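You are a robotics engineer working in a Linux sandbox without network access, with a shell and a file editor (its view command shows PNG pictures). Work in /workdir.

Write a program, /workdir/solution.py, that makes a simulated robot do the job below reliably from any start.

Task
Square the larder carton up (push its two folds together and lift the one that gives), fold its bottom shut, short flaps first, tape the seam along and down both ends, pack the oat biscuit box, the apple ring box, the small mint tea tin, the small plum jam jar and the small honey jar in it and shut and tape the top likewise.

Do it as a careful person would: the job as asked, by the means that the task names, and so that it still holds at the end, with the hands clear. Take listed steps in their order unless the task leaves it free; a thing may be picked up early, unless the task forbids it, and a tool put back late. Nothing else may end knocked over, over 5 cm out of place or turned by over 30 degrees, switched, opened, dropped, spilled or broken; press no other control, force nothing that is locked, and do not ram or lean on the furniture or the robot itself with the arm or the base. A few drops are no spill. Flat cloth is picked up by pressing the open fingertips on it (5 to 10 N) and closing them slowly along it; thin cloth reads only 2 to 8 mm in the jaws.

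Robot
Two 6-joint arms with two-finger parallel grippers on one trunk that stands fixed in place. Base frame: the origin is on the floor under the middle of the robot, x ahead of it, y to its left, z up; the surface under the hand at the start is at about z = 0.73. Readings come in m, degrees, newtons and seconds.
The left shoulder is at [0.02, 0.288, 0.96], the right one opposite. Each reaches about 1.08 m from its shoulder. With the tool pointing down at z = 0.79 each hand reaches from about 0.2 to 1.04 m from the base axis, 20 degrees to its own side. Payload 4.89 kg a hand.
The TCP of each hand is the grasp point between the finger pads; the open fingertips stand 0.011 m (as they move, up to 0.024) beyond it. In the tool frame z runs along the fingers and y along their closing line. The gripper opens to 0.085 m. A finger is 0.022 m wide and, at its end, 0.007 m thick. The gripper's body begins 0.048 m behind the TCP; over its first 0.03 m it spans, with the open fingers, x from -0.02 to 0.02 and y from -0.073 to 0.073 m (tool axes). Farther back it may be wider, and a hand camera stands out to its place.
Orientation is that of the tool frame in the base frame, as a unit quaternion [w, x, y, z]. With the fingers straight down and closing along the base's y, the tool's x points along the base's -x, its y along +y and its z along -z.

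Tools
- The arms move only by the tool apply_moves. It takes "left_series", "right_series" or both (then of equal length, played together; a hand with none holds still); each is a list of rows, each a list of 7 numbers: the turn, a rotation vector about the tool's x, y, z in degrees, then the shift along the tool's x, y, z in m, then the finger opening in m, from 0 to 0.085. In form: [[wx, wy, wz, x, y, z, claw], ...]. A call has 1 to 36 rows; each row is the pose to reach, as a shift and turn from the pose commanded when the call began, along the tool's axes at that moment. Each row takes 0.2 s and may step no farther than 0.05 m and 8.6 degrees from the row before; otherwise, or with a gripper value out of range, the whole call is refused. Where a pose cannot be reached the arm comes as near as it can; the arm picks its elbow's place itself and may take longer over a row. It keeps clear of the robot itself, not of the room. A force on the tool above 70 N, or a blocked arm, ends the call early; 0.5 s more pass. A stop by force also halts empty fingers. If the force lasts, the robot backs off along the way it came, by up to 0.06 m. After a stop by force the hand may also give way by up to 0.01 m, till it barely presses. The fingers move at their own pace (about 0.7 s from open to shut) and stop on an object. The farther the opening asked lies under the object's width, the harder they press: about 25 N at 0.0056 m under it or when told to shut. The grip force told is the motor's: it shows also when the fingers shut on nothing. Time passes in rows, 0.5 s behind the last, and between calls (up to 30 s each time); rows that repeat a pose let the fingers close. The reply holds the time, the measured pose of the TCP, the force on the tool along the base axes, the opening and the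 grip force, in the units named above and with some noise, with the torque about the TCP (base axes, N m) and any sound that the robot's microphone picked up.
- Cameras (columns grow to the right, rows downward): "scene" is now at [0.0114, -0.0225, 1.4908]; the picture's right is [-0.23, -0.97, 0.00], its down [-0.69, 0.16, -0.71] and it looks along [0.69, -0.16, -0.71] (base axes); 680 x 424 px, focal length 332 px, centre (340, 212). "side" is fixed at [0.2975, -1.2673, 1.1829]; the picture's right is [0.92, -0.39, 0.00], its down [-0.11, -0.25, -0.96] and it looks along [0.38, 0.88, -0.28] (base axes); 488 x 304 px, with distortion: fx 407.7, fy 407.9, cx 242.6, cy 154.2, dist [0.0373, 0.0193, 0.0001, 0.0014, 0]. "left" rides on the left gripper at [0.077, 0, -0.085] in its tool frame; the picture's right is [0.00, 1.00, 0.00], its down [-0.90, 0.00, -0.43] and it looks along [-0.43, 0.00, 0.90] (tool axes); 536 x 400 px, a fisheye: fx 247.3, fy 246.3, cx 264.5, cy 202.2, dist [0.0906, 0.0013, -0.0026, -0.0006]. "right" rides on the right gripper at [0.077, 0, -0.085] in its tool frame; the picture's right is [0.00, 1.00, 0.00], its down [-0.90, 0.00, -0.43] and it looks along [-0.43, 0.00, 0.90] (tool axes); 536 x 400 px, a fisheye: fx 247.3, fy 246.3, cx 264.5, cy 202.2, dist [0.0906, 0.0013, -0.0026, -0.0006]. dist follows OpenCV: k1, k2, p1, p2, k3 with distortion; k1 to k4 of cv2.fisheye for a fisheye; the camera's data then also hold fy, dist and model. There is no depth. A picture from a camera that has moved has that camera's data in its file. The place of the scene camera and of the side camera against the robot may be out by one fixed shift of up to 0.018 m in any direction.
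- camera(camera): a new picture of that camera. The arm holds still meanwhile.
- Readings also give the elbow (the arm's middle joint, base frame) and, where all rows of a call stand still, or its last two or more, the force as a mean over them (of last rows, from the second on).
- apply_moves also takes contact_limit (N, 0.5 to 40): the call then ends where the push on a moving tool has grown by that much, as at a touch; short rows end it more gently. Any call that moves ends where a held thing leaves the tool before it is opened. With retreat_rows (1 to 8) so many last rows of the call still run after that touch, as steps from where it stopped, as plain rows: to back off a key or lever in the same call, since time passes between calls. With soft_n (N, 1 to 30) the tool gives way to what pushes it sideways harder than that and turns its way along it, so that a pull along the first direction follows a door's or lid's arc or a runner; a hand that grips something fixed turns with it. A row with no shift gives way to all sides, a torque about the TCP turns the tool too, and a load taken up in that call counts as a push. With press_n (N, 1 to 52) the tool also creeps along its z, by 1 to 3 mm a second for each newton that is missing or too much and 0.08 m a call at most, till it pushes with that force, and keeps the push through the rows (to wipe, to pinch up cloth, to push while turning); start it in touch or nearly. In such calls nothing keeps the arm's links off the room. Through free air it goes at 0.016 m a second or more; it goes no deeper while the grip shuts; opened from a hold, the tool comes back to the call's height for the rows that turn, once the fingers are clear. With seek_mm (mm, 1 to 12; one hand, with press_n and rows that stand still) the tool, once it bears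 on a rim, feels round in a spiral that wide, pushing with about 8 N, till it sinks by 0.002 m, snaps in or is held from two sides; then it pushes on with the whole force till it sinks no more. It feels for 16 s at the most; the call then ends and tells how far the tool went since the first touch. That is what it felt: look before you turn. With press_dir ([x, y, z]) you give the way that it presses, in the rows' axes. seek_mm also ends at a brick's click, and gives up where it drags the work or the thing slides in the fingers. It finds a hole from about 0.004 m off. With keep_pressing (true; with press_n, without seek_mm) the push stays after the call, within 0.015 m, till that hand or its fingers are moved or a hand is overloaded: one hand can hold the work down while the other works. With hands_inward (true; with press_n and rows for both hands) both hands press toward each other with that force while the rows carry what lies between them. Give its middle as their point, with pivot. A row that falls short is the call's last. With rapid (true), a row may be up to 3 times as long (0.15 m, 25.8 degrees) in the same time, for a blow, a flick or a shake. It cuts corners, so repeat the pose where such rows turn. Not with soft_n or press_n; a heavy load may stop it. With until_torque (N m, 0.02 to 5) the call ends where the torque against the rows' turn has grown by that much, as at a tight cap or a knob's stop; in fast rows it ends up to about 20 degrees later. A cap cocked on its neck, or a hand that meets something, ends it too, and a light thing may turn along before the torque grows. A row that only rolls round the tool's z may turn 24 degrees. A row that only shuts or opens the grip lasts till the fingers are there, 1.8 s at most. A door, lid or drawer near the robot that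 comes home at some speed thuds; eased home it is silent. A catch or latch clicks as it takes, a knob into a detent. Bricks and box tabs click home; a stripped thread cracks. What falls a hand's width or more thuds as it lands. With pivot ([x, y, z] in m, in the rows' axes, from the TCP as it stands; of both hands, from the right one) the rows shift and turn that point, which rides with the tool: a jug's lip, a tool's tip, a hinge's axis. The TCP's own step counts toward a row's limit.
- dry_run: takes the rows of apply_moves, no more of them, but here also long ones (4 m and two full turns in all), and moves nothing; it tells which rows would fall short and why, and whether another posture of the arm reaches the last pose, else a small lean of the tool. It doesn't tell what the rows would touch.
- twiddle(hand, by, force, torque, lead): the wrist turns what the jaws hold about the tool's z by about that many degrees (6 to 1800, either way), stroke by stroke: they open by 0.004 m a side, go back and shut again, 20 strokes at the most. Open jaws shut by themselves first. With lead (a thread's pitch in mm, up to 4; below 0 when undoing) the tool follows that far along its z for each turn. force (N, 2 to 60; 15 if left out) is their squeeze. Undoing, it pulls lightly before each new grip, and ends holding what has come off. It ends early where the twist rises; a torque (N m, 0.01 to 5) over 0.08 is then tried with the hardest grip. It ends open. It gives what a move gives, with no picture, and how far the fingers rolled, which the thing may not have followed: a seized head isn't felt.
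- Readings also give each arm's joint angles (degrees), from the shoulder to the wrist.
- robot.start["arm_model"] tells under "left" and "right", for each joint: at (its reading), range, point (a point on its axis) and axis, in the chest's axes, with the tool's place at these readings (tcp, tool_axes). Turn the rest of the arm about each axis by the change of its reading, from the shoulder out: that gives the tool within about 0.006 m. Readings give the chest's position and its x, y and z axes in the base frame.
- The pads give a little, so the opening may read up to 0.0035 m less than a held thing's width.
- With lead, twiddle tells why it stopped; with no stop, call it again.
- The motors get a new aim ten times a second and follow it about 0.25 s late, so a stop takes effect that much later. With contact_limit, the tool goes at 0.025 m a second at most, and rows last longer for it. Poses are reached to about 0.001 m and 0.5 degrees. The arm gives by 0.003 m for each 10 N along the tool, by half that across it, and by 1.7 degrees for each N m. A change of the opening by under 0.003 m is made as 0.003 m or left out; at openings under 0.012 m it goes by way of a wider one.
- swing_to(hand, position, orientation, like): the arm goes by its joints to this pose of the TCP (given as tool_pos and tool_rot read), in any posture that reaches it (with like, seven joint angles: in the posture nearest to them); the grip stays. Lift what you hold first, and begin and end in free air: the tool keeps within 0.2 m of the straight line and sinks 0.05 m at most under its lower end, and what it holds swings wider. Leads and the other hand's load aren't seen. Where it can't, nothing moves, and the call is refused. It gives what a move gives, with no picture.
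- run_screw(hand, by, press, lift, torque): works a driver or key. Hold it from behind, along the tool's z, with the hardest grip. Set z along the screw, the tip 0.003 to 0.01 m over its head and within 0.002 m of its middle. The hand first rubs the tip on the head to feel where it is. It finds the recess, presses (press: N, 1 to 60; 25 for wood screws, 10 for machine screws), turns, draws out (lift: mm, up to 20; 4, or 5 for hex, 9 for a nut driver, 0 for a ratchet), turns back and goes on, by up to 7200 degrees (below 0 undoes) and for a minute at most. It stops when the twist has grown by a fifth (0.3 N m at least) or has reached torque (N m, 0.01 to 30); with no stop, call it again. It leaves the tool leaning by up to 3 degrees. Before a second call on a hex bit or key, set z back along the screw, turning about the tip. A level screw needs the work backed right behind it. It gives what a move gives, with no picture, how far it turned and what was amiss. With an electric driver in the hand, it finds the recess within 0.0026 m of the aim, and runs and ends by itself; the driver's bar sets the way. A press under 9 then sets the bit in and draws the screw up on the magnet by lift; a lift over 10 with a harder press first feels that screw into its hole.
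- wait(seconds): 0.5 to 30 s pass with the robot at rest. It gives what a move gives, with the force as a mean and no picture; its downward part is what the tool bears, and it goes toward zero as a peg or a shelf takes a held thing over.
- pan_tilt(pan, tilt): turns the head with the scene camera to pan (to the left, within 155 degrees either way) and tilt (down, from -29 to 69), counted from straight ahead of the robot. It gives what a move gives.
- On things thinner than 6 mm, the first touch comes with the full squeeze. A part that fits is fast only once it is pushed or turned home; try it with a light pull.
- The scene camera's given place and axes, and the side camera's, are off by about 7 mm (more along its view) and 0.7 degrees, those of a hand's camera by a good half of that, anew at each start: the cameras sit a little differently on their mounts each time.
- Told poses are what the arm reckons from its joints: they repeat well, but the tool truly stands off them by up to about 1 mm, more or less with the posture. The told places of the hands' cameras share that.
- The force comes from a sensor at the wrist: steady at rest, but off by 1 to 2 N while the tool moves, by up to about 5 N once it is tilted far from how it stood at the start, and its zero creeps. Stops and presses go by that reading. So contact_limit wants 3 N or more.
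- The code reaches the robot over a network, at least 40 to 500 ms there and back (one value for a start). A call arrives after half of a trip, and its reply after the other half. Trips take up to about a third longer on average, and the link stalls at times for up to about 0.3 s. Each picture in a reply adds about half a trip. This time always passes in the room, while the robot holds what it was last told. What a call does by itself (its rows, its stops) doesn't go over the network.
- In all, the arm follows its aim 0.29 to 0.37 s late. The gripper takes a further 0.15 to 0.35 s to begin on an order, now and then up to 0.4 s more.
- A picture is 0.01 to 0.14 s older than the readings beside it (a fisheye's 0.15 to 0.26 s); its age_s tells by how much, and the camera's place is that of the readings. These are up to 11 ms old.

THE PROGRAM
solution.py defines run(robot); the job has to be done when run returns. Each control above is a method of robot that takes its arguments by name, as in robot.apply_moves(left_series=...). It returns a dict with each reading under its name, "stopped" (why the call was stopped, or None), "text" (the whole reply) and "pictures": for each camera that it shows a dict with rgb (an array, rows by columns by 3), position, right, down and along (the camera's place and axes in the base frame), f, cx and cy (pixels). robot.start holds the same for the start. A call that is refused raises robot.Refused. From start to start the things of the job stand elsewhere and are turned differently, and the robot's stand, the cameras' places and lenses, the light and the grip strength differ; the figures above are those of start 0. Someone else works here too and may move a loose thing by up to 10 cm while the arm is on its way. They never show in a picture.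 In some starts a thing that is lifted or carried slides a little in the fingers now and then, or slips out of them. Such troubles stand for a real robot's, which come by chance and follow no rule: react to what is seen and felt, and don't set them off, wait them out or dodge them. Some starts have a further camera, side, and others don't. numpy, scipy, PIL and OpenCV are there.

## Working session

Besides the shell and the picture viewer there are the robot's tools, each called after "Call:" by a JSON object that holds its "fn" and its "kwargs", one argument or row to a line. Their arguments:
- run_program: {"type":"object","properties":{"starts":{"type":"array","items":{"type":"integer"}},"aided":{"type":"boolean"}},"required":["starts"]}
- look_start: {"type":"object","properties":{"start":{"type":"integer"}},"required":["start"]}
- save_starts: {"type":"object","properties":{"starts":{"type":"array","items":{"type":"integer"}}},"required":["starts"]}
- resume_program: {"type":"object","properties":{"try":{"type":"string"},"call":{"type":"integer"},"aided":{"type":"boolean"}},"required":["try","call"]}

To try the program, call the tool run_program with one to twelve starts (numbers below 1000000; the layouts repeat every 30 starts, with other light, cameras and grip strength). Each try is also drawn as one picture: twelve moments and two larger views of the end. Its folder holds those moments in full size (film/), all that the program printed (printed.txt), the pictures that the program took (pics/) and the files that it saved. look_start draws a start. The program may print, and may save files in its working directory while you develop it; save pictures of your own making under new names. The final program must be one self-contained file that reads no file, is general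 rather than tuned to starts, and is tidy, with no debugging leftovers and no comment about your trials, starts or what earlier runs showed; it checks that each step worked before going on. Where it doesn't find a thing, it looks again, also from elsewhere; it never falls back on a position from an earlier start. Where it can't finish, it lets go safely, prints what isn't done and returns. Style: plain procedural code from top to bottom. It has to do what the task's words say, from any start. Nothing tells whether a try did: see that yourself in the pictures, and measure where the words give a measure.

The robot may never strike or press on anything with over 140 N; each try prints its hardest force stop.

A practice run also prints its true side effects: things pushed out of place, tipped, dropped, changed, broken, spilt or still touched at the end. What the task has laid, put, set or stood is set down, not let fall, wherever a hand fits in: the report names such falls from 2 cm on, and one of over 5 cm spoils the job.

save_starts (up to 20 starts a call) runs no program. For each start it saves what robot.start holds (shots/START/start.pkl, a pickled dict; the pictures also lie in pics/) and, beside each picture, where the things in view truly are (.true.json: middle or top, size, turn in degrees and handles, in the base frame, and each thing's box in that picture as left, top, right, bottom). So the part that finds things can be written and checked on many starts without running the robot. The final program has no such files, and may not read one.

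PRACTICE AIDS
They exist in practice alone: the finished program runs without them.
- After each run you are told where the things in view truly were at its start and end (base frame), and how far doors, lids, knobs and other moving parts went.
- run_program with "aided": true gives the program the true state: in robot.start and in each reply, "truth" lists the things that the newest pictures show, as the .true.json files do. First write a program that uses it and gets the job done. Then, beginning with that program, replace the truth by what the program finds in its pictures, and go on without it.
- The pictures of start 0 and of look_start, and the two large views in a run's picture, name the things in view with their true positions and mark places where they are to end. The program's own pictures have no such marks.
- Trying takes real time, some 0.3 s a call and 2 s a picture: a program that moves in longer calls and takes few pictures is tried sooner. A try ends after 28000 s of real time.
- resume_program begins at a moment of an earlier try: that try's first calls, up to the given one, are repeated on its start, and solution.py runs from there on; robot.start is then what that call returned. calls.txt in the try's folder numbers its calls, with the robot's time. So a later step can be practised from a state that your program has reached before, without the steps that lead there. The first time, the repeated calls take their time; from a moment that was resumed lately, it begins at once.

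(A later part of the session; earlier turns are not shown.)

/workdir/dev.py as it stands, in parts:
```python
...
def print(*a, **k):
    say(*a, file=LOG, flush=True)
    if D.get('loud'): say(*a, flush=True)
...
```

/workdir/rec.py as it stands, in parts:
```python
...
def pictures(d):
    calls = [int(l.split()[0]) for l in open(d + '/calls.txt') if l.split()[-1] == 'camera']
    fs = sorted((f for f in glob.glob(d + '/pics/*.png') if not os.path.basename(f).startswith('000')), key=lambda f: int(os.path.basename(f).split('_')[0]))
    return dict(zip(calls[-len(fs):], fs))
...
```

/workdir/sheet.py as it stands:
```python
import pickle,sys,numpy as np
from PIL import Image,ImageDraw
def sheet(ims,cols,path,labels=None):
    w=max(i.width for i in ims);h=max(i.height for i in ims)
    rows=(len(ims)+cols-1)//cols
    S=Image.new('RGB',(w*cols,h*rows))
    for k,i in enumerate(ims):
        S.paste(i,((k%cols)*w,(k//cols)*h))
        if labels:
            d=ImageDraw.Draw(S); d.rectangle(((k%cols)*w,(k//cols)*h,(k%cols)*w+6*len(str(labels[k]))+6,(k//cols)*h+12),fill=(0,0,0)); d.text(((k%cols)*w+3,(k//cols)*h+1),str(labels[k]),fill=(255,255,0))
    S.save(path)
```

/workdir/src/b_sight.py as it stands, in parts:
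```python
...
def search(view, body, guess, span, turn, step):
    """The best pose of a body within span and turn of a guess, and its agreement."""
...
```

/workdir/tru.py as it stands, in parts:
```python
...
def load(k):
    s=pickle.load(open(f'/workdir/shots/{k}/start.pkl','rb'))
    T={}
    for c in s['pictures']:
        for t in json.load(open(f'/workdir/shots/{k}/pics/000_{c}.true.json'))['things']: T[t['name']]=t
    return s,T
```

```bash
cd /workdir && awk '/== pack the oat/,0' runs/057_start11/log.txt | grep -v "truth "| cut -c1-230 | head -34; echo; grep -h -B3 "FAILED.*not in the jaws\|FAILED.*slipped" runs/057_start{20,1,9}/log.txt | grep -v truth | cut -c1-200
```

```text
== pack the oat biscuit box (call 176, 611s, cpu 41)
  #178 613s carton: [0.7267 -0.248 -45.5] 0.9159 
  #180 618s goods: {apple:((0.8792 -0.0273 63.5) 0.01 0.98), plum :((0.751 0.1135 0.4843) 0.01 0.95), oat b:((0.7898 -0.006 62.7) 0.01 1.0), mint :((0.8366 0.0856 -26.4) 0.01 0.99), honey:((0.7078 0.029 2.8) 0.01 0.93)} 
  #182 626s close look: oat biscuit box [0.7896 -0.0071 63.4] [-0.0002 -0.0011 0.7138] 0.9979 0.01 
FAILED at #184 pack the oat biscuit box: Failed('the fingers met something on the way to the oat biscuit box') @pack:1293 pick:1204
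     moved  biscuit box by [0.03 0.005 0] to [0.821, -0.002, 0.761] -117.0 0
  #191 645s carton: [0.7262 -0.2487 -45.3] 0.9154 
  #193 650s goods: {apple:((0.8797 -0.0277 63.2) 0.01 0.98), plum :((0.7509 0.1133 6.9) 0.01 0.98), oat b:((0.8191 -0.0024 61.2) 0.01 1.0), mint :((0.836 0.0857 -27.6) 0.01 0.99), honey:((0.7078 0.0286 5.8) 0.01 0.94)} 
  #197 667s close look: mint tea tin [0.8347 0.0823 -26.5] [-0.0013 -0.0033 1.1] 1.0 0.01 
  #200 674s grip: 0.0509 32.2 
     moved mint tea tin by [-0.116 0.133 -0.01] to [0.721, 0.22, 0.764] -72.0 0
  #212 714s close look: honey jar [0.7057 0.0234 7.4] [-0.0021 -0.0052 1.6] 0.8328 0.01 
  #215 720s grip: 0.0521 32.1 
     moved ll honey jar by [-0.068 0.112 -0.01] to [0.64, 0.14, 0.761] -116.0 0
  #227 758s close look: plum jam jar [0.7496 0.1087 3.4] [-0.0012 -0.0046 -3.5] 0.9999 0.01 
  #230 765s grip: 0.0517 32.8 
     moved plum jam jar by [-0.112 -0.174 -0.01] to [0.639, -0.06, 0.761] -116.0 0
  #242 803s close look: plum jam jar [0.6394 -0.0606 9.7] [0.0016 -0.0001 5.4] 1 0 
  #245 810s grip: 0.0517 32.0 
     moved plum jam jar by [0.002 -0.343 0] to [0.641, -0.403, 0.761] -26.0 0
FAILED at #253 pack the oat biscuit box: Failed('the oat biscuit box cannot be gripped for packing') @pack:1295
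  #260 849s carton: [0.7263 -0.2487 -45.3] 0.9182 
  #262 854s goods: {apple:((0.8795 -0.0276 63.2) 0.01 0.98), oat b:((0.8189 -0.0028 62.7) 0.01 1.0), mint :((0.7228 0.2188 16.6) 0 0.7), honey:((0.6423 0.1395 5.7) 0 0.85)} 
  #266 871s close look: honey jar [0.6396 0.1345 6.8] [-0.0027 -0.005 1.2] 0.952 0 
  #269 878s grip: 0.0517 32.2 
     moved ll honey jar by [-0.001 -0.199 0] to [0.639, -0.059, 0.761] -113.0 0
  #281 915s close look: honey jar [0.6354 -0.0632 9.3] [-0.002 -0.003 5.1] 0.8118 0 
  #284 922s grip: 0.0517 31.7 
     moved ll honey jar by [0.002 0.199 0] to [0.641, 0.14, 0.761] -113.0 0
  #296 959s close look: honey jar [0.6401 0.1353 14.4] [0.0002 -0.0043 8.4] 0.9496 0 
  #299 965s grip: 0.0513 32.3 
     moved ll honey jar by [-0.001 -0.201 0] to [0.64, -0.061, 0.761] -113.0 0
  #311 1004s close look: honey jar [0.6392 -0.0658 7.1] [0.0004 -0.0048 1.5] 0.802 0 
  #314 1010s grip: 0.0513 32.2 

  #332 1066s close look: honey jar [0.7589 0.1991 10.5] [-0.0016 -0.0022 1.4] 0.9936 0 
  #335 1072s grip: 0.0445 0.1 
FAILED at #335 pack the honey jar: Failed('the honey jar is not in the jaws') @pack:1293 pick:1208
--
  #243 803s close look: mint tea tin [0.9152 0.2768 -48.3] [-0.0002 0.0034 -0.7647] 0.994 0.01 
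  #246 810s grip: 0.0432 0.1 
FAILED at #246 pack the mint tea tin: Failed('the mint tea tin is not in the jaws') @pack:1294 make_way:1278 move_to_bare_table:1267 pick:1208
--
  #221 787s grip: 0.0444 24.0 
  #223 STOP stopped in row 7 (right hand): the held thing left the tool; the commanded pose is now the measured one
FAILED at #223 pack the apple ring box: Failed('it slipped out of the fingers') @pack:1293 put_in_carton:1241 travel:250 move:216 play:209
```

```bash
cd /workdir; python - <<'E'
from PIL import Image
import glob, os
from sheet import sheet
fs=['runs/057_start7/o_303_close_look.png','runs/057_start23/o_242_close_look.png','runs/057_start3/o_272_close_look.png','runs/057_start3/o_288_close_look.png']
def pic(run, t):
    import json
    c=[(abs(json.load(open(f)).get('time_s',0)-t),f) for f in glob.glob(f'runs/{run}/pics/*right.json')]
    return c
print(open(glob.glob('runs/057_start3/pics/*right.json')[0]).read()[:300])
fs+=[glob.glob('runs/057_start23/o_22*_fail_scene.png')[0], glob.glob('runs/057_start3/o_26*_fail_scene.png')[0]]
ims=[Image.open(f).convert('RGB') for f in fs]
ims=[i.crop((200,60,520,300)).resize((536,400),Image.LANCZOS) if 'scene' in f else i for i,f in zip(ims,fs)]
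sheet(ims,3,'/tmp/v.png',[f[5:] for f in fs])
E
cat rec.py
```

```text
{"position": [0.8537, -0.2341, 1.0768], "right": [0.7455, -0.6665, 0.0017], "down": [-0.6425, -0.718, 0.2674], "along": [-0.177, -0.2005, -0.9636], "f": 247.3, "cx": 264.5, "cy": 202.2, "fy": 246.3, "dist": [0.0906, 0.0013, -0.0026, -0.0006], "model": "fisheye", "age_s": 0.195}
"""Offline access to the pictures and log of a run."""
import glob, json, os, re, numpy as np
from PIL import Image
import main as M
A = np.array
def pictures(d):
    calls = [int(l.split()[0]) for l in open(d + '/calls.txt') if l.split()[-1] == 'camera']
    fs = sorted((f for f in glob.glob(d + '/pics/*.png') if not os.path.basename(f).startswith('000')), key=lambda f: int(os.path.basename(f).split('_')[0]))
    return dict(zip(calls[-len(fs):], fs))
def nums(s): return A([float(x) for x in re.findall(r'-?\d+\.?\d*(?:e-?\d+)?', s)])
def mount(d):
    for l in open(d + '/log.txt'):
        if 'calibration' in l: v = nums(l.split('calibration:')[1]); m = np.append(v[3:6] / 1000, v[6:9])
    return m
def view(f, m=np.zeros(6)):
    p = json.load(open(f[:-4] + '.json')); p['rgb'] = np.array(Image.open(f).convert('RGB'))
    return dict(M.remounted(M.develop(p), m), rgb=p['rgb'])
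def entries(d, tag):
    L = open(d + '/log.txt').read().split('\n'); step = ''
    for i, l in enumerate(L):
        if l.startswith('=='): step = l[3:].split(' (')[0] if 'gun in hand' not in l else step
        m = re.match(r' +#(\d+) \d+s ' + tag + r': (.*)', l)
        if m: yield int(m.group(1)), step, m.group(2), L[i + 1]
```

View /tmp/v.png

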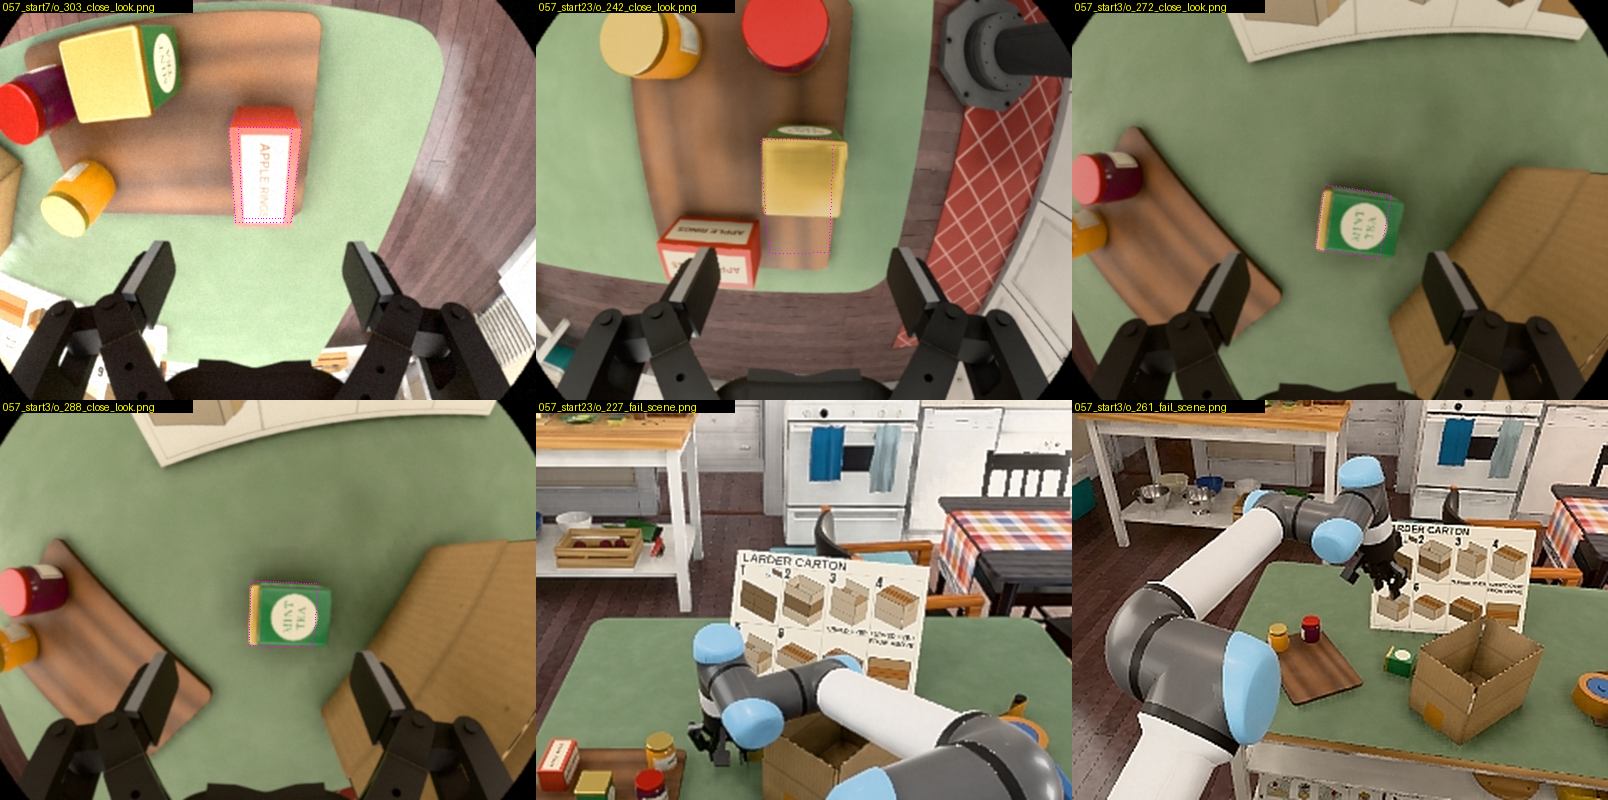

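```bash
cd /workdir && python - <<'E'
import glob, re, json, numpy as np, rec
for d in sorted(glob.glob('runs/05[3457]_*')):
    L = open(d + '/log.txt').read().split('\n')
    for i, l in enumerate(L):
        if 'FAILED' in l and 'slipped' in l:
            n = int(re.search(r'#(\d+)', l)[1]); hand = 'left' if 'left hand' in L[i-1] else 'right'
            P = rec.pictures(d); f = P[n + (2 if hand == 'left' else 3)]
            j = json.load(open(f[:-4] + '.json')); R = np.column_stack([j['right'], j['down'], j['along']])
            T = R @ np.linalg.inv(np.column_stack([[0,1,0],[-.9,0,-.43],[-.43,0,.9]]))
            print(d[5:], l[:60], L[i-1][14:36], 'tcp', (np.array(j['position']) - T @ [0.077,0,-0.085]).round(3), '|', L[i+1][:110])
    for i, l in enumerate(L):
        if 'FAILED' in l and ('not in the jaws' in l or 'no longer' in l or 'met something' in l or 'not as expected' in l or 'not to be seen' in l):
            m = [x for x in L[i+1:i+3] if 'moved' in x]
            if m: print('    nudge', d[5:], l[10:50], m[0][10:70])
E
```

```text
    nudge 053_start1 #95 tape the bottom: Failed('the tape gu  arder carton by [-0.011 0.01 0] to [0.876, -0.033, 0.856] 1
    nudge 053_start1 #119 tape the bottom: Failed('the tape g  arder carton by [-0.009 0.009 0] to [0.868, -0.023, 0.856] 
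    nudge 053_start5 #252 pack the plum jam jar: Failed('the   plum jam jar by [-0.023 0.07 0] to [0.759, 0.209, 0.761] 16
    nudge 054_start10 #224 pack the apple ring box: Failed('th  ple ring box by [0.06 -0.528 0.049] to [0.797, -0.31, 0.81]
    nudge 054_start11 #171 pack the oat biscuit box: Failed('t   biscuit box by [-0.018 0.025 0] to [0.773, 0.018, 0.761] -
    nudge 054_start12 #191 pack the apple ring box: Failed('th  ple ring box by [-0.043 0.017 0] to [0.78, -0.045, 0.765] -
    nudge 054_start7 #120 tape the bottom: Failed('the tape g  arder carton by [-0.011 0.011 0] to [0.913, -0.259, 0.856] 
055_start17 FAILED at #253 pack the plum jam jar: Failed('it slipped out opped in row 5 (right  tcp [0.862 0.027 0.862] |      moved plum jam jar by [-0.007 -0.001 0] to [0.859, 0.026, 0.771] 32.0 0
    nudge 055_start18 #200 pack the apple ring box: Failed('th  ple ring box by [0.03 0.005 0] to [0.713, 0.145, 0.765] 70.
    nudge 057_start1 #246 pack the mint tea tin: Failed('the   mint tea tin by [-0.039 -0.088 0] to [0.877, 0.188, 0.774] 
    nudge 057_start11 #184 pack the oat biscuit box: Failed('t   biscuit box by [0.03 0.005 0] to [0.821, -0.002, 0.761] -1
057_start19 FAILED at #121 tape the bottom: Failed('it slipped out of th opped in row 22 (right tcp [ 0.703 -0.615  0.913] |      moved lue tape gun by [-0.068 -0.009 0] to [0.688, -0.605, 0.759] -10.0 0
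    nudge 057_start20 #335 pack the honey jar: Failed('the hon  ll honey jar by [0.045 0.043 0] to [0.806, 0.243, 0.761] 12
    nudge 057_start23 #226 pack the oat biscuit box: Failed('t   biscuit box by [0.066 -0.064 0] to [0.907, -0.006, 0.751] 
057_start3 FAILED at #260 pack the mint tea tin: Failed('it slipped out opped in row 15 (left  tcp [ 0.912 -0.01   0.994] |      moved mint tea tin by [-0.012 -0.183 -0.019] to [0.945, -0.071, 0.755] 164.0 90
    nudge 057_start3 #276 pack the mint tea tin: Failed('the   mint tea tin by [-0.001 -0.009 0] to [0.944, -0.08, 0.755] 
    nudge 057_start3 #292 pack the mint tea tin: Failed('the   mint tea tin by [0 -0.007 0] to [0.942, -0.086, 0.755] 166.
057_start9 FAILED at #223 pack the apple ring box: Failed('it slipped o opped in row 7 (right  tcp [0.708 0.156 1.071] |      moved ple ring box by [-0.023 -0.021 0] to [0.705, 0.186, 0.765] 95.0 0
```

```bash
cd /workdir; ls; wc -l src/*.py; cat build.sh; cat wrapper.py; cat strip.py
```

```text
__pycache__
build.sh
cam.py
coarse.pkl
data.py
dev.py
ed.py
exp_edge.py
exp_long.py
exp_looks.py
exp_square.py
exp_stand.py
exp_tape1.py
fake.py
fakeall.sh
final.py
g1.py
g10.py
g11.py
g2.py
g3.py
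g4.py
g5.py
g6.py
g7.py
g8.py
g9.py
lay.py
leaf.pkl
lib.py
main.py
ov.py
pics
rec.py
rolls.py
runs
sheet.py
shots
show.py
solution.py
src
start0
strip.py
t_fit.py
t_leaf.py
t_left.py
t_table.py
tru.py
vis.py
walls.py
work.pkl
wrapper.py
  267 src/a_base.py
  203 src/b_sight.py
  102 src/c_find.py
  278 src/d_carton.py
  288 src/e_tape.py
  164 src/f_pack.py
   94 src/g_run.py
 1396 total
#!/bin/sh
cat /workdir/src/*.py > /workdir/main.py
import sys
sys.path.insert(0, '/workdir')
import dev
from main import *

def run(robot):
    dev.start(robot)
    dev.steps()
"""main.py without the development hooks -> final.py"""
import re
s = open('/workdir/main.py').read()
s = s[:s.index('\n\ndef note(')]
s = re.sub(r'(?m)^ *(note|checkpoint)\(.*\n', '', s)
open('/workdir/final.py', 'w').write(s)
compile(s, 'final.py', 'exec')
```

```bash
cd /workdir; cat src/a_base.py src/b_sight.py
```

```text
"""Square a flat carton up, shut and tape its bottom, pack five groceries, shut and tape its top.

Lengths are in metres and angles in degrees. A pose on the table is (x, y, yaw). The carton's
own x runs along its seam, away from the left arm. A hand's aim is (position, axes, opening).
"""
from functools import partial
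from itertools import product

import cv2
import numpy as np
from scipy.optimize import minimize
from scipy.spatial.transform import Rotation

A = np.array
X, Y, UP = np.eye(3)
TABLE = 0.73
BOARD = 0.01
CLEAR = 1.07
OPEN = 0.085
BASE = {'left': A([0.06, 0.42, 0.96]), 'right': A([0.06, -0.42, 0.96])}
JOINT_RANGE = A([[-165, 165], [-90, 107], [18, 159], [-61, 268], [15, 165], [-172, 172]])
CAMERA_IN_TOOL = A([0.077, 0, -0.085])

# The carton: inner half sizes, flaps, and the creases' distances from the middle of the walls.
HALF_X, HALF_Y, FLAP, CARD = 0.11, 0.075, 0.075, 0.0034
SHORT_CREASE, LONG_CREASE = 0.0465, 0.0505
MIDDLE = {'bottom': 0.8557, 'top': 0.7822}
FLOOR = TABLE + 2 * CARD
WORK_YAW = -45

# The tape gun as it lies: x from handle to nose, z up from its middle.
GUN_MIDDLE = 0.029
GUN_GRIP = A([-0.053, -0.017, -0.002])
GUN_NOSE = A([0.153, -0.051, -0.029])
ROLLER = A([0.142, -0.051, -0.001])
ROLLER_RADIUS = 0.012
GUN_SLANT = 42
TAB = 0.058

# The goods: length, width, height, whether round, and their places in the carton (x, side).
GOODS = {
    'oat biscuit box': (0.095, 0.05, 0.042, False, -0.049, -1),
    'apple ring box': (0.085, 0.045, 0.05, False, 0.054, -1),
    'mint tea tin': (0.051, 0.051, 0.068, False, 0.0, 1),
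    'plum jam jar': (0.052, 0.052, 0.062, True, -0.064, 1),
    'honey jar': (0.052, 0.052, 0.062, True, 0.064, 1),
}

STATE = {}


class Failed(Exception):
    """A step did not work."""


# ---------------------------------------------------------------- geometry

def unit(v):
    return A(v, float) / np.linalg.norm(v)


def level(v):
    return unit([v[0], v[1], 0])


def cos(angle):
    return np.cos(np.radians(angle))


def sin(angle):
    return np.sin(np.radians(angle))


def rot(axis, angle):
    return Rotation.from_rotvec(unit(axis) * angle, degrees=True).as_matrix()


def turn_between(first, second):
    return Rotation.from_matrix(first.T @ second).as_rotvec(degrees=True)


def frame(fingers, camera):
    """Tool axes with the fingers along one direction and the camera toward another."""
    z = unit(fingers)
    x = unit(camera - z * np.dot(camera, z))
    return np.column_stack([x, np.cross(z, x), z])


def placed(points, pose, height=TABLE):
    return A(points, float) @ rot(UP, pose[2]).T + [pose[0], pose[1], height]


def axes_of(pose):
    return rot(UP, pose[2]).T[:2]


def tip_at(point, axes, opening=0.0, across=(0, 0)):
    """The aim that brings the fingertips, or a point across their end, to this point."""
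    beyond = np.sqrt(0.05715 ** 2 - (opening / 2 - 0.0062) ** 2) - 0.0333
    return point - axes @ [*across, beyond], axes, opening


def shifted(aim, shift):
    return aim[0] + shift, aim[1], aim[2]


def joints_for(hand, position, axes):
    """The six joint angles for a tool pose, or None where the arm cannot take it."""
    side = np.sign(BASE[hand][1])
    z = axes[:, 2]
    wrist = position - 0.242 * z - BASE[hand]
    heading = np.degrees(np.arctan2(wrist[1], wrist[0]) + side * np.arcsin(min(1, 0.134 / np.hypot(*wrist[:2]))))
    out, across = rot(UP, heading).T[:2]
    link = np.cross(across, unit(np.dot(z, across) * across - z))
    x, y = np.dot(wrist - 0.1 * link, out), wrist[2] - 0.1 * link[2]
    bend = (x * x + y * y - 0.425 ** 2 - 0.392 ** 2) / (2 * 0.425 * 0.392)
    if abs(bend) > 1:
        return None
    elbow = np.arccos(bend)
    lift = np.arctan2(x, y) - np.arctan2(0.392 * np.sin(elbow), 0.425 + 0.392 * bend)
    pitch = (lift + elbow - np.arctan2(-link[2], np.dot(link, out)) + 1.33) % (2 * np.pi) - 1.33
    roll = np.arctan2(side * np.dot(np.cross(link, axes[:, 0]), z), -np.dot(link, axes[:, 0]))
    return np.append(-side * heading, np.degrees([lift, elbow, pitch, np.arccos(-side * np.dot(z, across)), roll]))


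def pose_for(hand, joints):
    side = np.sign(BASE[hand][1])
    out, across = rot(UP, -side * joints[0]).T[:2]
    lift, forearm = joints[1], joints[1] + joints[2]
    link = cos(forearm - joints[3]) * out - sin(forearm - joints[3]) * UP
    z = -side * cos(joints[4]) * across - sin(joints[4]) * np.cross(link, across)
    arm = (0.425 * sin(lift) + 0.392 * sin(forearm)) * out + (0.425 * cos(lift) + 0.392 * cos(forearm)) * UP
    return BASE[hand] + arm - side * 0.134 * across + 0.1 * link + 0.242 * z, frame(z, rot(-side * z, joints[5]) @ -link)


def reaches(hand, *aims):
    """Whether the arm can go through these aims without a jump of its wrist."""
    before = None
    for aim in aims:
        joints = joints_for(hand, *aim[:2])
        if joints is None or np.any(joints < JOINT_RANGE[:, 0]) or np.any(joints > JOINT_RANGE[:, 1]):
            return False
        if before is not None and abs(joints[5] - before[5]) > 180:
            return False
        before = joints
    return True


def first_in_reach(hand, choices, aims_for):
    for choice in choices:
        if reaches(hand, *aims_for(choice)):
            return choice
    raise Failed(f'the {hand} hand cannot reach')


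# ---------------------------------------------------------------- motion

def read_aim(hand):
    reply = STATE['reply']
    w, x, y, z = reply[hand + '_tool_rot']
    return A(reply[hand + '_tool_pos'], float), Rotation.from_quat([x, y, z, w]).as_matrix(), STATE[hand][2]


def force(hand):
    return A(STATE['reply'][hand + '_contact_force'], float)


def rows_along(way, step, turn):
    rows = [{hand: STATE[hand] for hand in way[0]}]
    for goal in way:
        start = rows[-1]
        turns = {hand: turn_between(start[hand][1], goal[hand][1]) for hand in goal}
        count = max(max(np.linalg.norm(goal[hand][0] - start[hand][0]) / step, np.linalg.norm(turns[hand]) / turn, 1) for hand in goal)
        for share in np.linspace(0, 1, int(np.ceil(count - 1e-6)) + 1)[1:]:
            rows.append({hand: (start[hand][0] + share * (goal[hand][0] - start[hand][0]),
                                start[hand][1] @ Rotation.from_rotvec(share * turns[hand], degrees=True).as_matrix(),
                                goal[hand][2]) for hand in goal})
    return rows[1:]


def play(way, step=0.04, turn=8.0, hold=0, touch=None):
    """Take one or both hands through a list of {hand: aim}. Tells whether a touch ended it."""
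    rows = rows_along(way, step, turn)
    rows += rows[-1:] * hold
    while rows:
        part, rows = rows[:36], rows[36:]
        call = {'contact_limit': touch} if touch else {}
        for hand in part[0]:
            position, axes, _ = STATE[hand]
            call[hand + '_series'] = [[*turn_between(axes, row[hand][1]).tolist(), *(axes.T @ (row[hand][0] - position)).tolist(),
                                       float(row[hand][2])] for row in part]
        STATE['reply'] = STATE['robot'].apply_moves(**call)
        STATE.update(part[-1])
        STATE['heard'] += STATE['reply']['text'].partition('heard')[2].partition('\n')[0]
        stop = STATE['reply']['stopped']
        for hand in part[0]:
            position, axes, _ = read_aim(hand)
            slack = 0.003 if f'{hand} hand out of reach' in STATE['reply']['text'] else 0.04
            if np.linalg.norm(position - STATE[hand][0]) > slack or np.linalg.norm(turn_between(axes, STATE[hand][1])) > 10:
                stop = stop or f'the {hand} hand cannot reach'
        if stop:
            STATE.update({hand: read_aim(hand) for hand in (BASE if STATE['reply']['stopped'] else part[0])})
            if 'as much as was asked' in stop:
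                return True
            if 'left the tool' not in stop:
                raise Failed(stop)
            if any(hand in stop for hand in STATE['put down']):
                STATE['put down'] = {}
                raise Failed('it slipped out of the fingers')
            done = np.argmin([sum(np.linalg.norm(row[hand][0] - STATE[hand][0]) for hand in row) for row in part])
            rows = rows_along(part[done:] + rows, step, turn)
    return False


def move(hand, *aims, **options):
    return play([{hand: aim} for aim in aims], **options)


def nudge(hand, shift, **options):
    return move(hand, shifted(STATE[hand], shift), **options)


def set_jaws(hand, opening):
    move(hand, (*STATE[hand][:2], opening), hold=3)
    return STATE['reply'][hand + '_width']


def raised(hand, aim, height):
    """The aim brought up to a height; drawn toward the shoulder, and rolled off the wrist's stop, as far as the reach needs."""
    joints = joints_for(hand, *aim[:2])
    roll = 0 if joints is None else joints[5]
    lift = UP * max(0, height - aim[0][2])
    home = level(BASE[hand] - aim[0])
    for turn, pull in product((0, 20, -20), np.arange(0, 0.3, 0.01)):
        high = aim[0] + lift + pull * home, aim[1] @ rot(UP, turn), aim[2]
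        if reaches(hand, high) and abs(joints_for(hand, *high[:2])[5] - roll) < 180:
            return high
    raise Failed(f'the {hand} hand cannot reach')


def travel(hand, aim, height=CLEAR):
    """Up, across by the joints, and down to the aim. There, in free air, any drift of the commanded pose is taken out."""
    start, end = raised(hand, STATE[hand], height), raised(hand, aim, height)
    first, last = joints_for(hand, *start[:2]), joints_for(hand, *end[:2])
    way = [start]
    for share in np.linspace(0, 1, 120)[1:-1]:
        position, axes = pose_for(hand, first + share * (last - first))
        if np.linalg.norm(position - way[-1][0]) > 0.034 or np.linalg.norm(turn_between(way[-1][1], axes)) > 6.4:
            way.append((position, axes, aim[2]))
    move(hand, *way, end, aim, step=0.045, turn=8.4, hold=2)
    position, axes, _ = read_aim(hand)
    note('arrived', hand, (position - aim[0]) * 1000, turn_between(axes, aim[1]))
    if np.linalg.norm(position - aim[0]) > 0.0025 or np.linalg.norm(turn_between(axes, aim[1])) > 0.6:
        STATE[hand] = read_aim(hand)
        move(hand, aim, hold=2)


def parking(hand):
    return BASE[hand] * [6, 1.2, 1.15], frame(-UP, -X), OPEN


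def park(*hands):
    for hand in hands:
        if np.linalg.norm(STATE[hand][0] - parking(hand)[0]) > 0.01:
            travel(hand, parking(hand))


# ---------------------------------------------------------------- sight

def within(values, low, high, soft):
    return np.clip(np.minimum(values - low, high - values) / soft + 0.5, 0, 1).astype(np.float32)


def develop(picture):
    """A picture's camera data and colour layers. Colours count relative to the green table."""
    rgb = np.log(cv2.GaussianBlur(picture['rgb'].astype(np.float32), (0, 0), 0.7) + 4)
    red, blue, light = rgb[..., 0] - rgb[..., 1], rgb[..., 2] - rgb[..., 1], rgb[..., 1]
    green = (red < 0.02) & (red > -0.3) & (blue < -0.12) & (blue > -0.45) & (light > 3.6)
    usual = [np.median(layer[green]) for layer in (red, blue, light)] if green.sum() > 1500 else (-0.12, -0.26, 5.0)
    red, blue, light = red - usual[0], blue - usual[1], light - usual[2]
    lit = within(light, -1.7, 9, 0.4)
    return {
        'eye': A(picture['position'], float),
        'axes': np.column_stack([picture['right'], picture['down'], picture['along']]),
        'focal': (picture['f'], picture.get('fy', picture['f'])),
        'centre': (picture['cx'], picture['cy']),
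        'fisheye': picture['dist'] if picture.get('model') == 'fisheye' else None,
        'table': within(red, -0.2, 0.13, 0.06) * within(blue, -0.2, 0.13, 0.06) * lit,
        'card': within(red, 0.16, 0.65, 0.2) * within(blue, -0.7, 0.07, 0.14) * lit,
        'blue': within(blue - red, 0.42, 9, 0.3) * lit,
        'orange': np.clip(2 * (red - blue), 0, 2.2).astype(np.float32) * lit,
        'tape': within(blue, -9, -0.22, 0.1) * within(red, 0.4, 1.2, 0.1),
        'red': within(red + blue, 0.6, 9, 0.2) * within(light + red, 0.1, 9, 0.2),
        'white': within(blue, 0.08, 0.5, 0.06) * within(light, 0.15, 9, 0.1),
        'bright': (3 * light + 1.5 * red).astype(np.float32),
    }


def remounted(view, error):
    """The view with its camera shifted and turned on its mount."""
    return dict(view, eye=view['eye'] + view['axes'] @ error[:3],
                axes=view['axes'] @ Rotation.from_rotvec(error[3:], degrees=True).as_matrix())


def snap(camera):
    view = remounted(develop(STATE['robot'].camera(camera=camera)['pictures'][camera]), STATE['mount'][camera])
    return dict(view, eye=view['eye'] + STATE['scene shift']) if camera == 'scene' else view


def look(hand, target, height, swivel=35):
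    """Bring a hand's camera over a point, as nearly as the arm reaches, and take a picture."""
    out = level(target - BASE[hand])

    def aim(pull):
        eye = target + UP * height - out * pull
        axes = frame(target - eye, rot(UP, -swivel * np.sign(BASE[hand][1])) @ out) @ rot(Y, 10)
        return eye - axes @ CAMERA_IN_TOOL, axes, OPEN
    travel(hand, first_in_reach(hand, map(aim, np.arange(0, 0.5, 0.02)), lambda a: [a]))
    return snap(hand)


def pixels(view, points):
    seen = (points - view['eye']).astype(np.float32) @ view['axes'].astype(np.float32)
    if view['fisheye'] is None:
        scale = 1 / np.maximum(seen[..., 2], 1e-3)
    else:
        off = np.hypot(seen[..., 0], seen[..., 1]) + 1e-9
        angle = np.arctan2(off, seen[..., 2])
        scale = angle * np.polyval([*view['fisheye'][::-1], 1], angle * angle) / off
    return [(view['centre'][i] + view['focal'][i] * scale * seen[..., i]).astype(np.float32) for i in (0, 1)]


def sample(view, layer, points):
    """A layer's values where these points appear; nan outside the picture."""
    columns, rows = pixels(view, points.reshape(-1, points.shape[-2], 3))
    return cv2.remap(view[layer], columns, rows, cv2.INTER_LINEAR, borderValue=np.nan).reshape(points.shape[:-1])


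def outline(view, parts, gap, count):
    """About count points so many pixels inside and outside the outline that these convex parts show together."""
    ahead = unit(parts[0].mean(0) - view['eye'])
    across = frame(ahead, view['axes'][:, 0])[:, :2]
    hulls = []
    for rays in (part - view['eye'] for part in parts):
        hulls.append(rays[cv2.convexHull((rays @ across / (rays @ ahead)[:, None]).astype(np.float32), returnPoints=False).ravel()])
    first, second = np.vstack(hulls), np.vstack([np.roll(hull, -1, 0) for hull in hulls])
    outward = np.cross(second, first)
    spans = np.linalg.norm(outward, axis=1) + 1e-12
    outward /= spans[:, None]
    run = np.append(0, np.cumsum(spans / np.sum(first * second, axis=1)))
    at = (np.arange(count * len(parts)) + 0.5) / (count * len(parts)) * run[-1]
    edge = np.searchsorted(run, at) - 1
    points = first[edge] + (second - first)[edge] * ((at - run[edge]) / np.diff(run)[edge])[:, None]
    step = outward[edge] * gap / view['focal'][0] * np.linalg.norm(points, axis=1)[:, None]
    starts = np.cumsum([0] + [len(hull) for hull in hulls[:-1]])
    shown = (np.maximum.reduceat((points + step) @ outward.T, starts, axis=1) > 0).all(1)
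    return view['eye'] + (points - step)[shown], view['eye'] + (points + step)[shown]


def agreement(view, body, pose, gap=3, count=160, shifts=0):
    """How well a body, {layer: convex parts}, matches the picture at this pose: up to 1."""
    scores = []
    for layer, parts in body.items():
        inside, outside = (sample(view, layer, rim + shifts) for rim in outline(view, [placed(part, pose) for part in parts], gap, count))
        scores.append(np.nan_to_num(np.clip(inside - outside, -0.3, 1)).mean(-1))
    return np.mean(scores, axis=0)


def polish(score, start, steps):
    size = len(steps)
    options = {'initial_simplex': np.vstack([np.zeros(size), np.eye(size)]), 'xatol': 0.04, 'adaptive': True}
    best = minimize(lambda v: -score(start + v * A(steps)), np.zeros(size), method='Nelder-Mead', options=options)
    return start + best.x * A(steps)


def search(view, body, guess, span, turn, step):
    """The best pose of a body within span and turn of a guess, and its agreement."""
    pose = A(guess, float)
    corners = corners_of(body)
    size = np.hypot(corners[:, 0], corners[:, 1]).max()
    pixel = np.linalg.norm(placed(corners, pose).mean(0) - view['eye']) / view['focal'][0]
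    for _ in range(2):
        line = np.arange(-span, span + step / 2, step)
        shifts = box(line, line, [0])
        yaws = pose[2] + np.linspace(-turn, turn, 2 * int(np.radians(turn) * size / step / 1.5 + 0.5) + 1)
        scores = A([agreement(view, body, [*pose[:2], yaw], max(1.5, step / pixel), 40, shifts[:, None]) for yaw in yaws])
        i, j = np.unravel_index(scores.argmax(), scores.shape)
        pose = np.append(pose[:2] + shifts[j, :2], yaws[i])
        span, turn, step = 2 * step, min(turn, np.degrees(3 * step / size)), step / 2
    pose = polish(lambda p: agreement(view, body, p, 1.5), pose, [0.002, 0.002, np.degrees(0.002 / size)])
    return pose, agreement(view, body, pose)


# ---------------------------------------------------------------- the things' shapes

def box(xs, ys, zs):
    return np.stack(np.meshgrid(xs, ys, zs, indexing='ij'), -1).reshape(-1, 3).astype(float)


def slab(half_x, half_y, *heights):
    return box([-half_x, half_x], [-half_y, half_y], heights)


def disc(x, y, radius, *heights):
    return A([[x + radius * cos(angle), y + radius * sin(angle), z] for angle in range(0, 360, 15) for z in heights])


def corners_of(body):
    return np.vstack([part for parts in body.values() for part in parts])


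def lying_carton(angle, shut=False):
    """The carton on a long wall, its short walls raised by this angle; origin under that wall."""
    near, far = LONG_CREASE + FLAP, LONG_CREASE + (CARD if shut else FLAP)
    half = HALF_X + CARD * sin(angle)
    lower = box([-half, half], [-near, far], [0, CARD])
    return {'card': [np.vstack([lower, lower + [2 * HALF_Y * cos(angle), 0, 2 * HALF_Y * sin(angle) + CARD]])]}


def standing_carton(end, skew=0, far=0, near=0, left=0, right=0):
    """The carton with that end up, skewed and with its short and long flaps folded by these angles."""
    middle = MIDDLE[end] - TABLE
    parts = [slab(HALF_X, HALF_Y, 0, 2 * CARD)] if end == 'top' else []
    for side, short, long in ((1, far, left), (-1, near, right)):
        parts += [part * [side, side, 1] for part in (
            box([HALF_X, HALF_X + CARD], [-HALF_Y, HALF_Y], [0, middle + SHORT_CREASE]),
            box([-HALF_X, HALF_X], [HALF_Y, HALF_Y + CARD], [0, middle + LONG_CREASE]),
            box([0, CARD], [CARD - HALF_Y, HALF_Y - CARD], [0, FLAP]) @ rot(Y, short) + [HALF_X, 0, middle + SHORT_CREASE],
            box([-HALF_X, HALF_X], [0, CARD], [0, FLAP]) @ rot(X, -long) + [0, HALF_Y, middle + LONG_CREASE])]
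    return {'card': [part @ [[1, 0, 0], [sin(skew), cos(skew), 0], [0, 0, 1]] for part in parts]}


FLAT_CARTON = {'card': [np.vstack([box([-0.11], [-0.1255, 0.1255], [0, CARD]), box([-0.111], [-0.1215, 0.1215], [0.007]),
                                   box([0.04, 0.259], [-0.1255, 0.1255], [0.0125]), box([0.259], [-0.1215, 0.1215], [0.005])])]}
GUN = {'blue': [disc(0.036, 0.008, 0.0365, 0.0515), box([-0.153, -0.032], [-0.028, -0.006], [0.009, 0.049])],
       'orange': [disc(0.036, 0.008, 0.0545, 0.008, 0.0535)]}
TAPE_WEB = [np.vstack([disc(*ROLLER[:2], ROLLER_RADIUS, -0.024, 0.024), box([0.084], [0.033], [-0.024, 0.024])])]


def top_of(name, stand):
    """What shows of one of the goods from above, where it stands this high over the table."""
    length, width, height = GOODS[name][:3]
    top = stand + height
    if name == 'apple ring box':
        return {'red': [slab(length / 2, width / 2, top)], 'bright': [slab(length / 2 - 0.005, width / 2 - 0.0057, top)]}
    if GOODS[name][3]:
        return {'red' if name == 'plum jam jar' else 'bright': [disc(0, 0, 0.0235, top)]}
    rim = 0.0014 if name == 'mint tea tin' else 0
    return {'bright': [slab(length / 2 - rim, width / 2 - rim, top)]}


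def find_goods(view, names, near, span):
    """{name: (pose, height of what it stands on, agreement)}. Each is blotted out once found."""
    view = dict(view, red=view['red'].copy(), bright=view['bright'].copy())
    found = {}
    for name in sorted(names, key=['apple ring box', 'plum jam jar', 'oat biscuit box', 'mint tea tin', 'honey jar'].index):
        length, width, _, is_round = GOODS[name][:4]
        turn = 0 if is_round else 45 if length == width else 90
        pose, _ = search(view, top_of(name, BOARD), [*near[:2], 0], span, turn, 0.004)
        ring = placed(disc(0, 0, length / 2 + 0.012, 0), pose)
        stand = 0 if np.nanmean(sample(view, 'table', ring)) > 0.55 else BOARD
        pose, score = search(view, top_of(name, stand), pose, 0.008, min(turn, 4), 0.002)
        if score > 0.55:
            found[name] = pose, stand, score
            rim = np.column_stack(pixels(view, outline(view, [placed(corners_of(top_of(name, stand)), pose)], 2, 40)[1]))
            for layer in ('red', 'bright'):
                cv2.fillConvexPoly(view[layer], cv2.convexHull(rim.astype(np.int32)), float('nan'))
    return found
```

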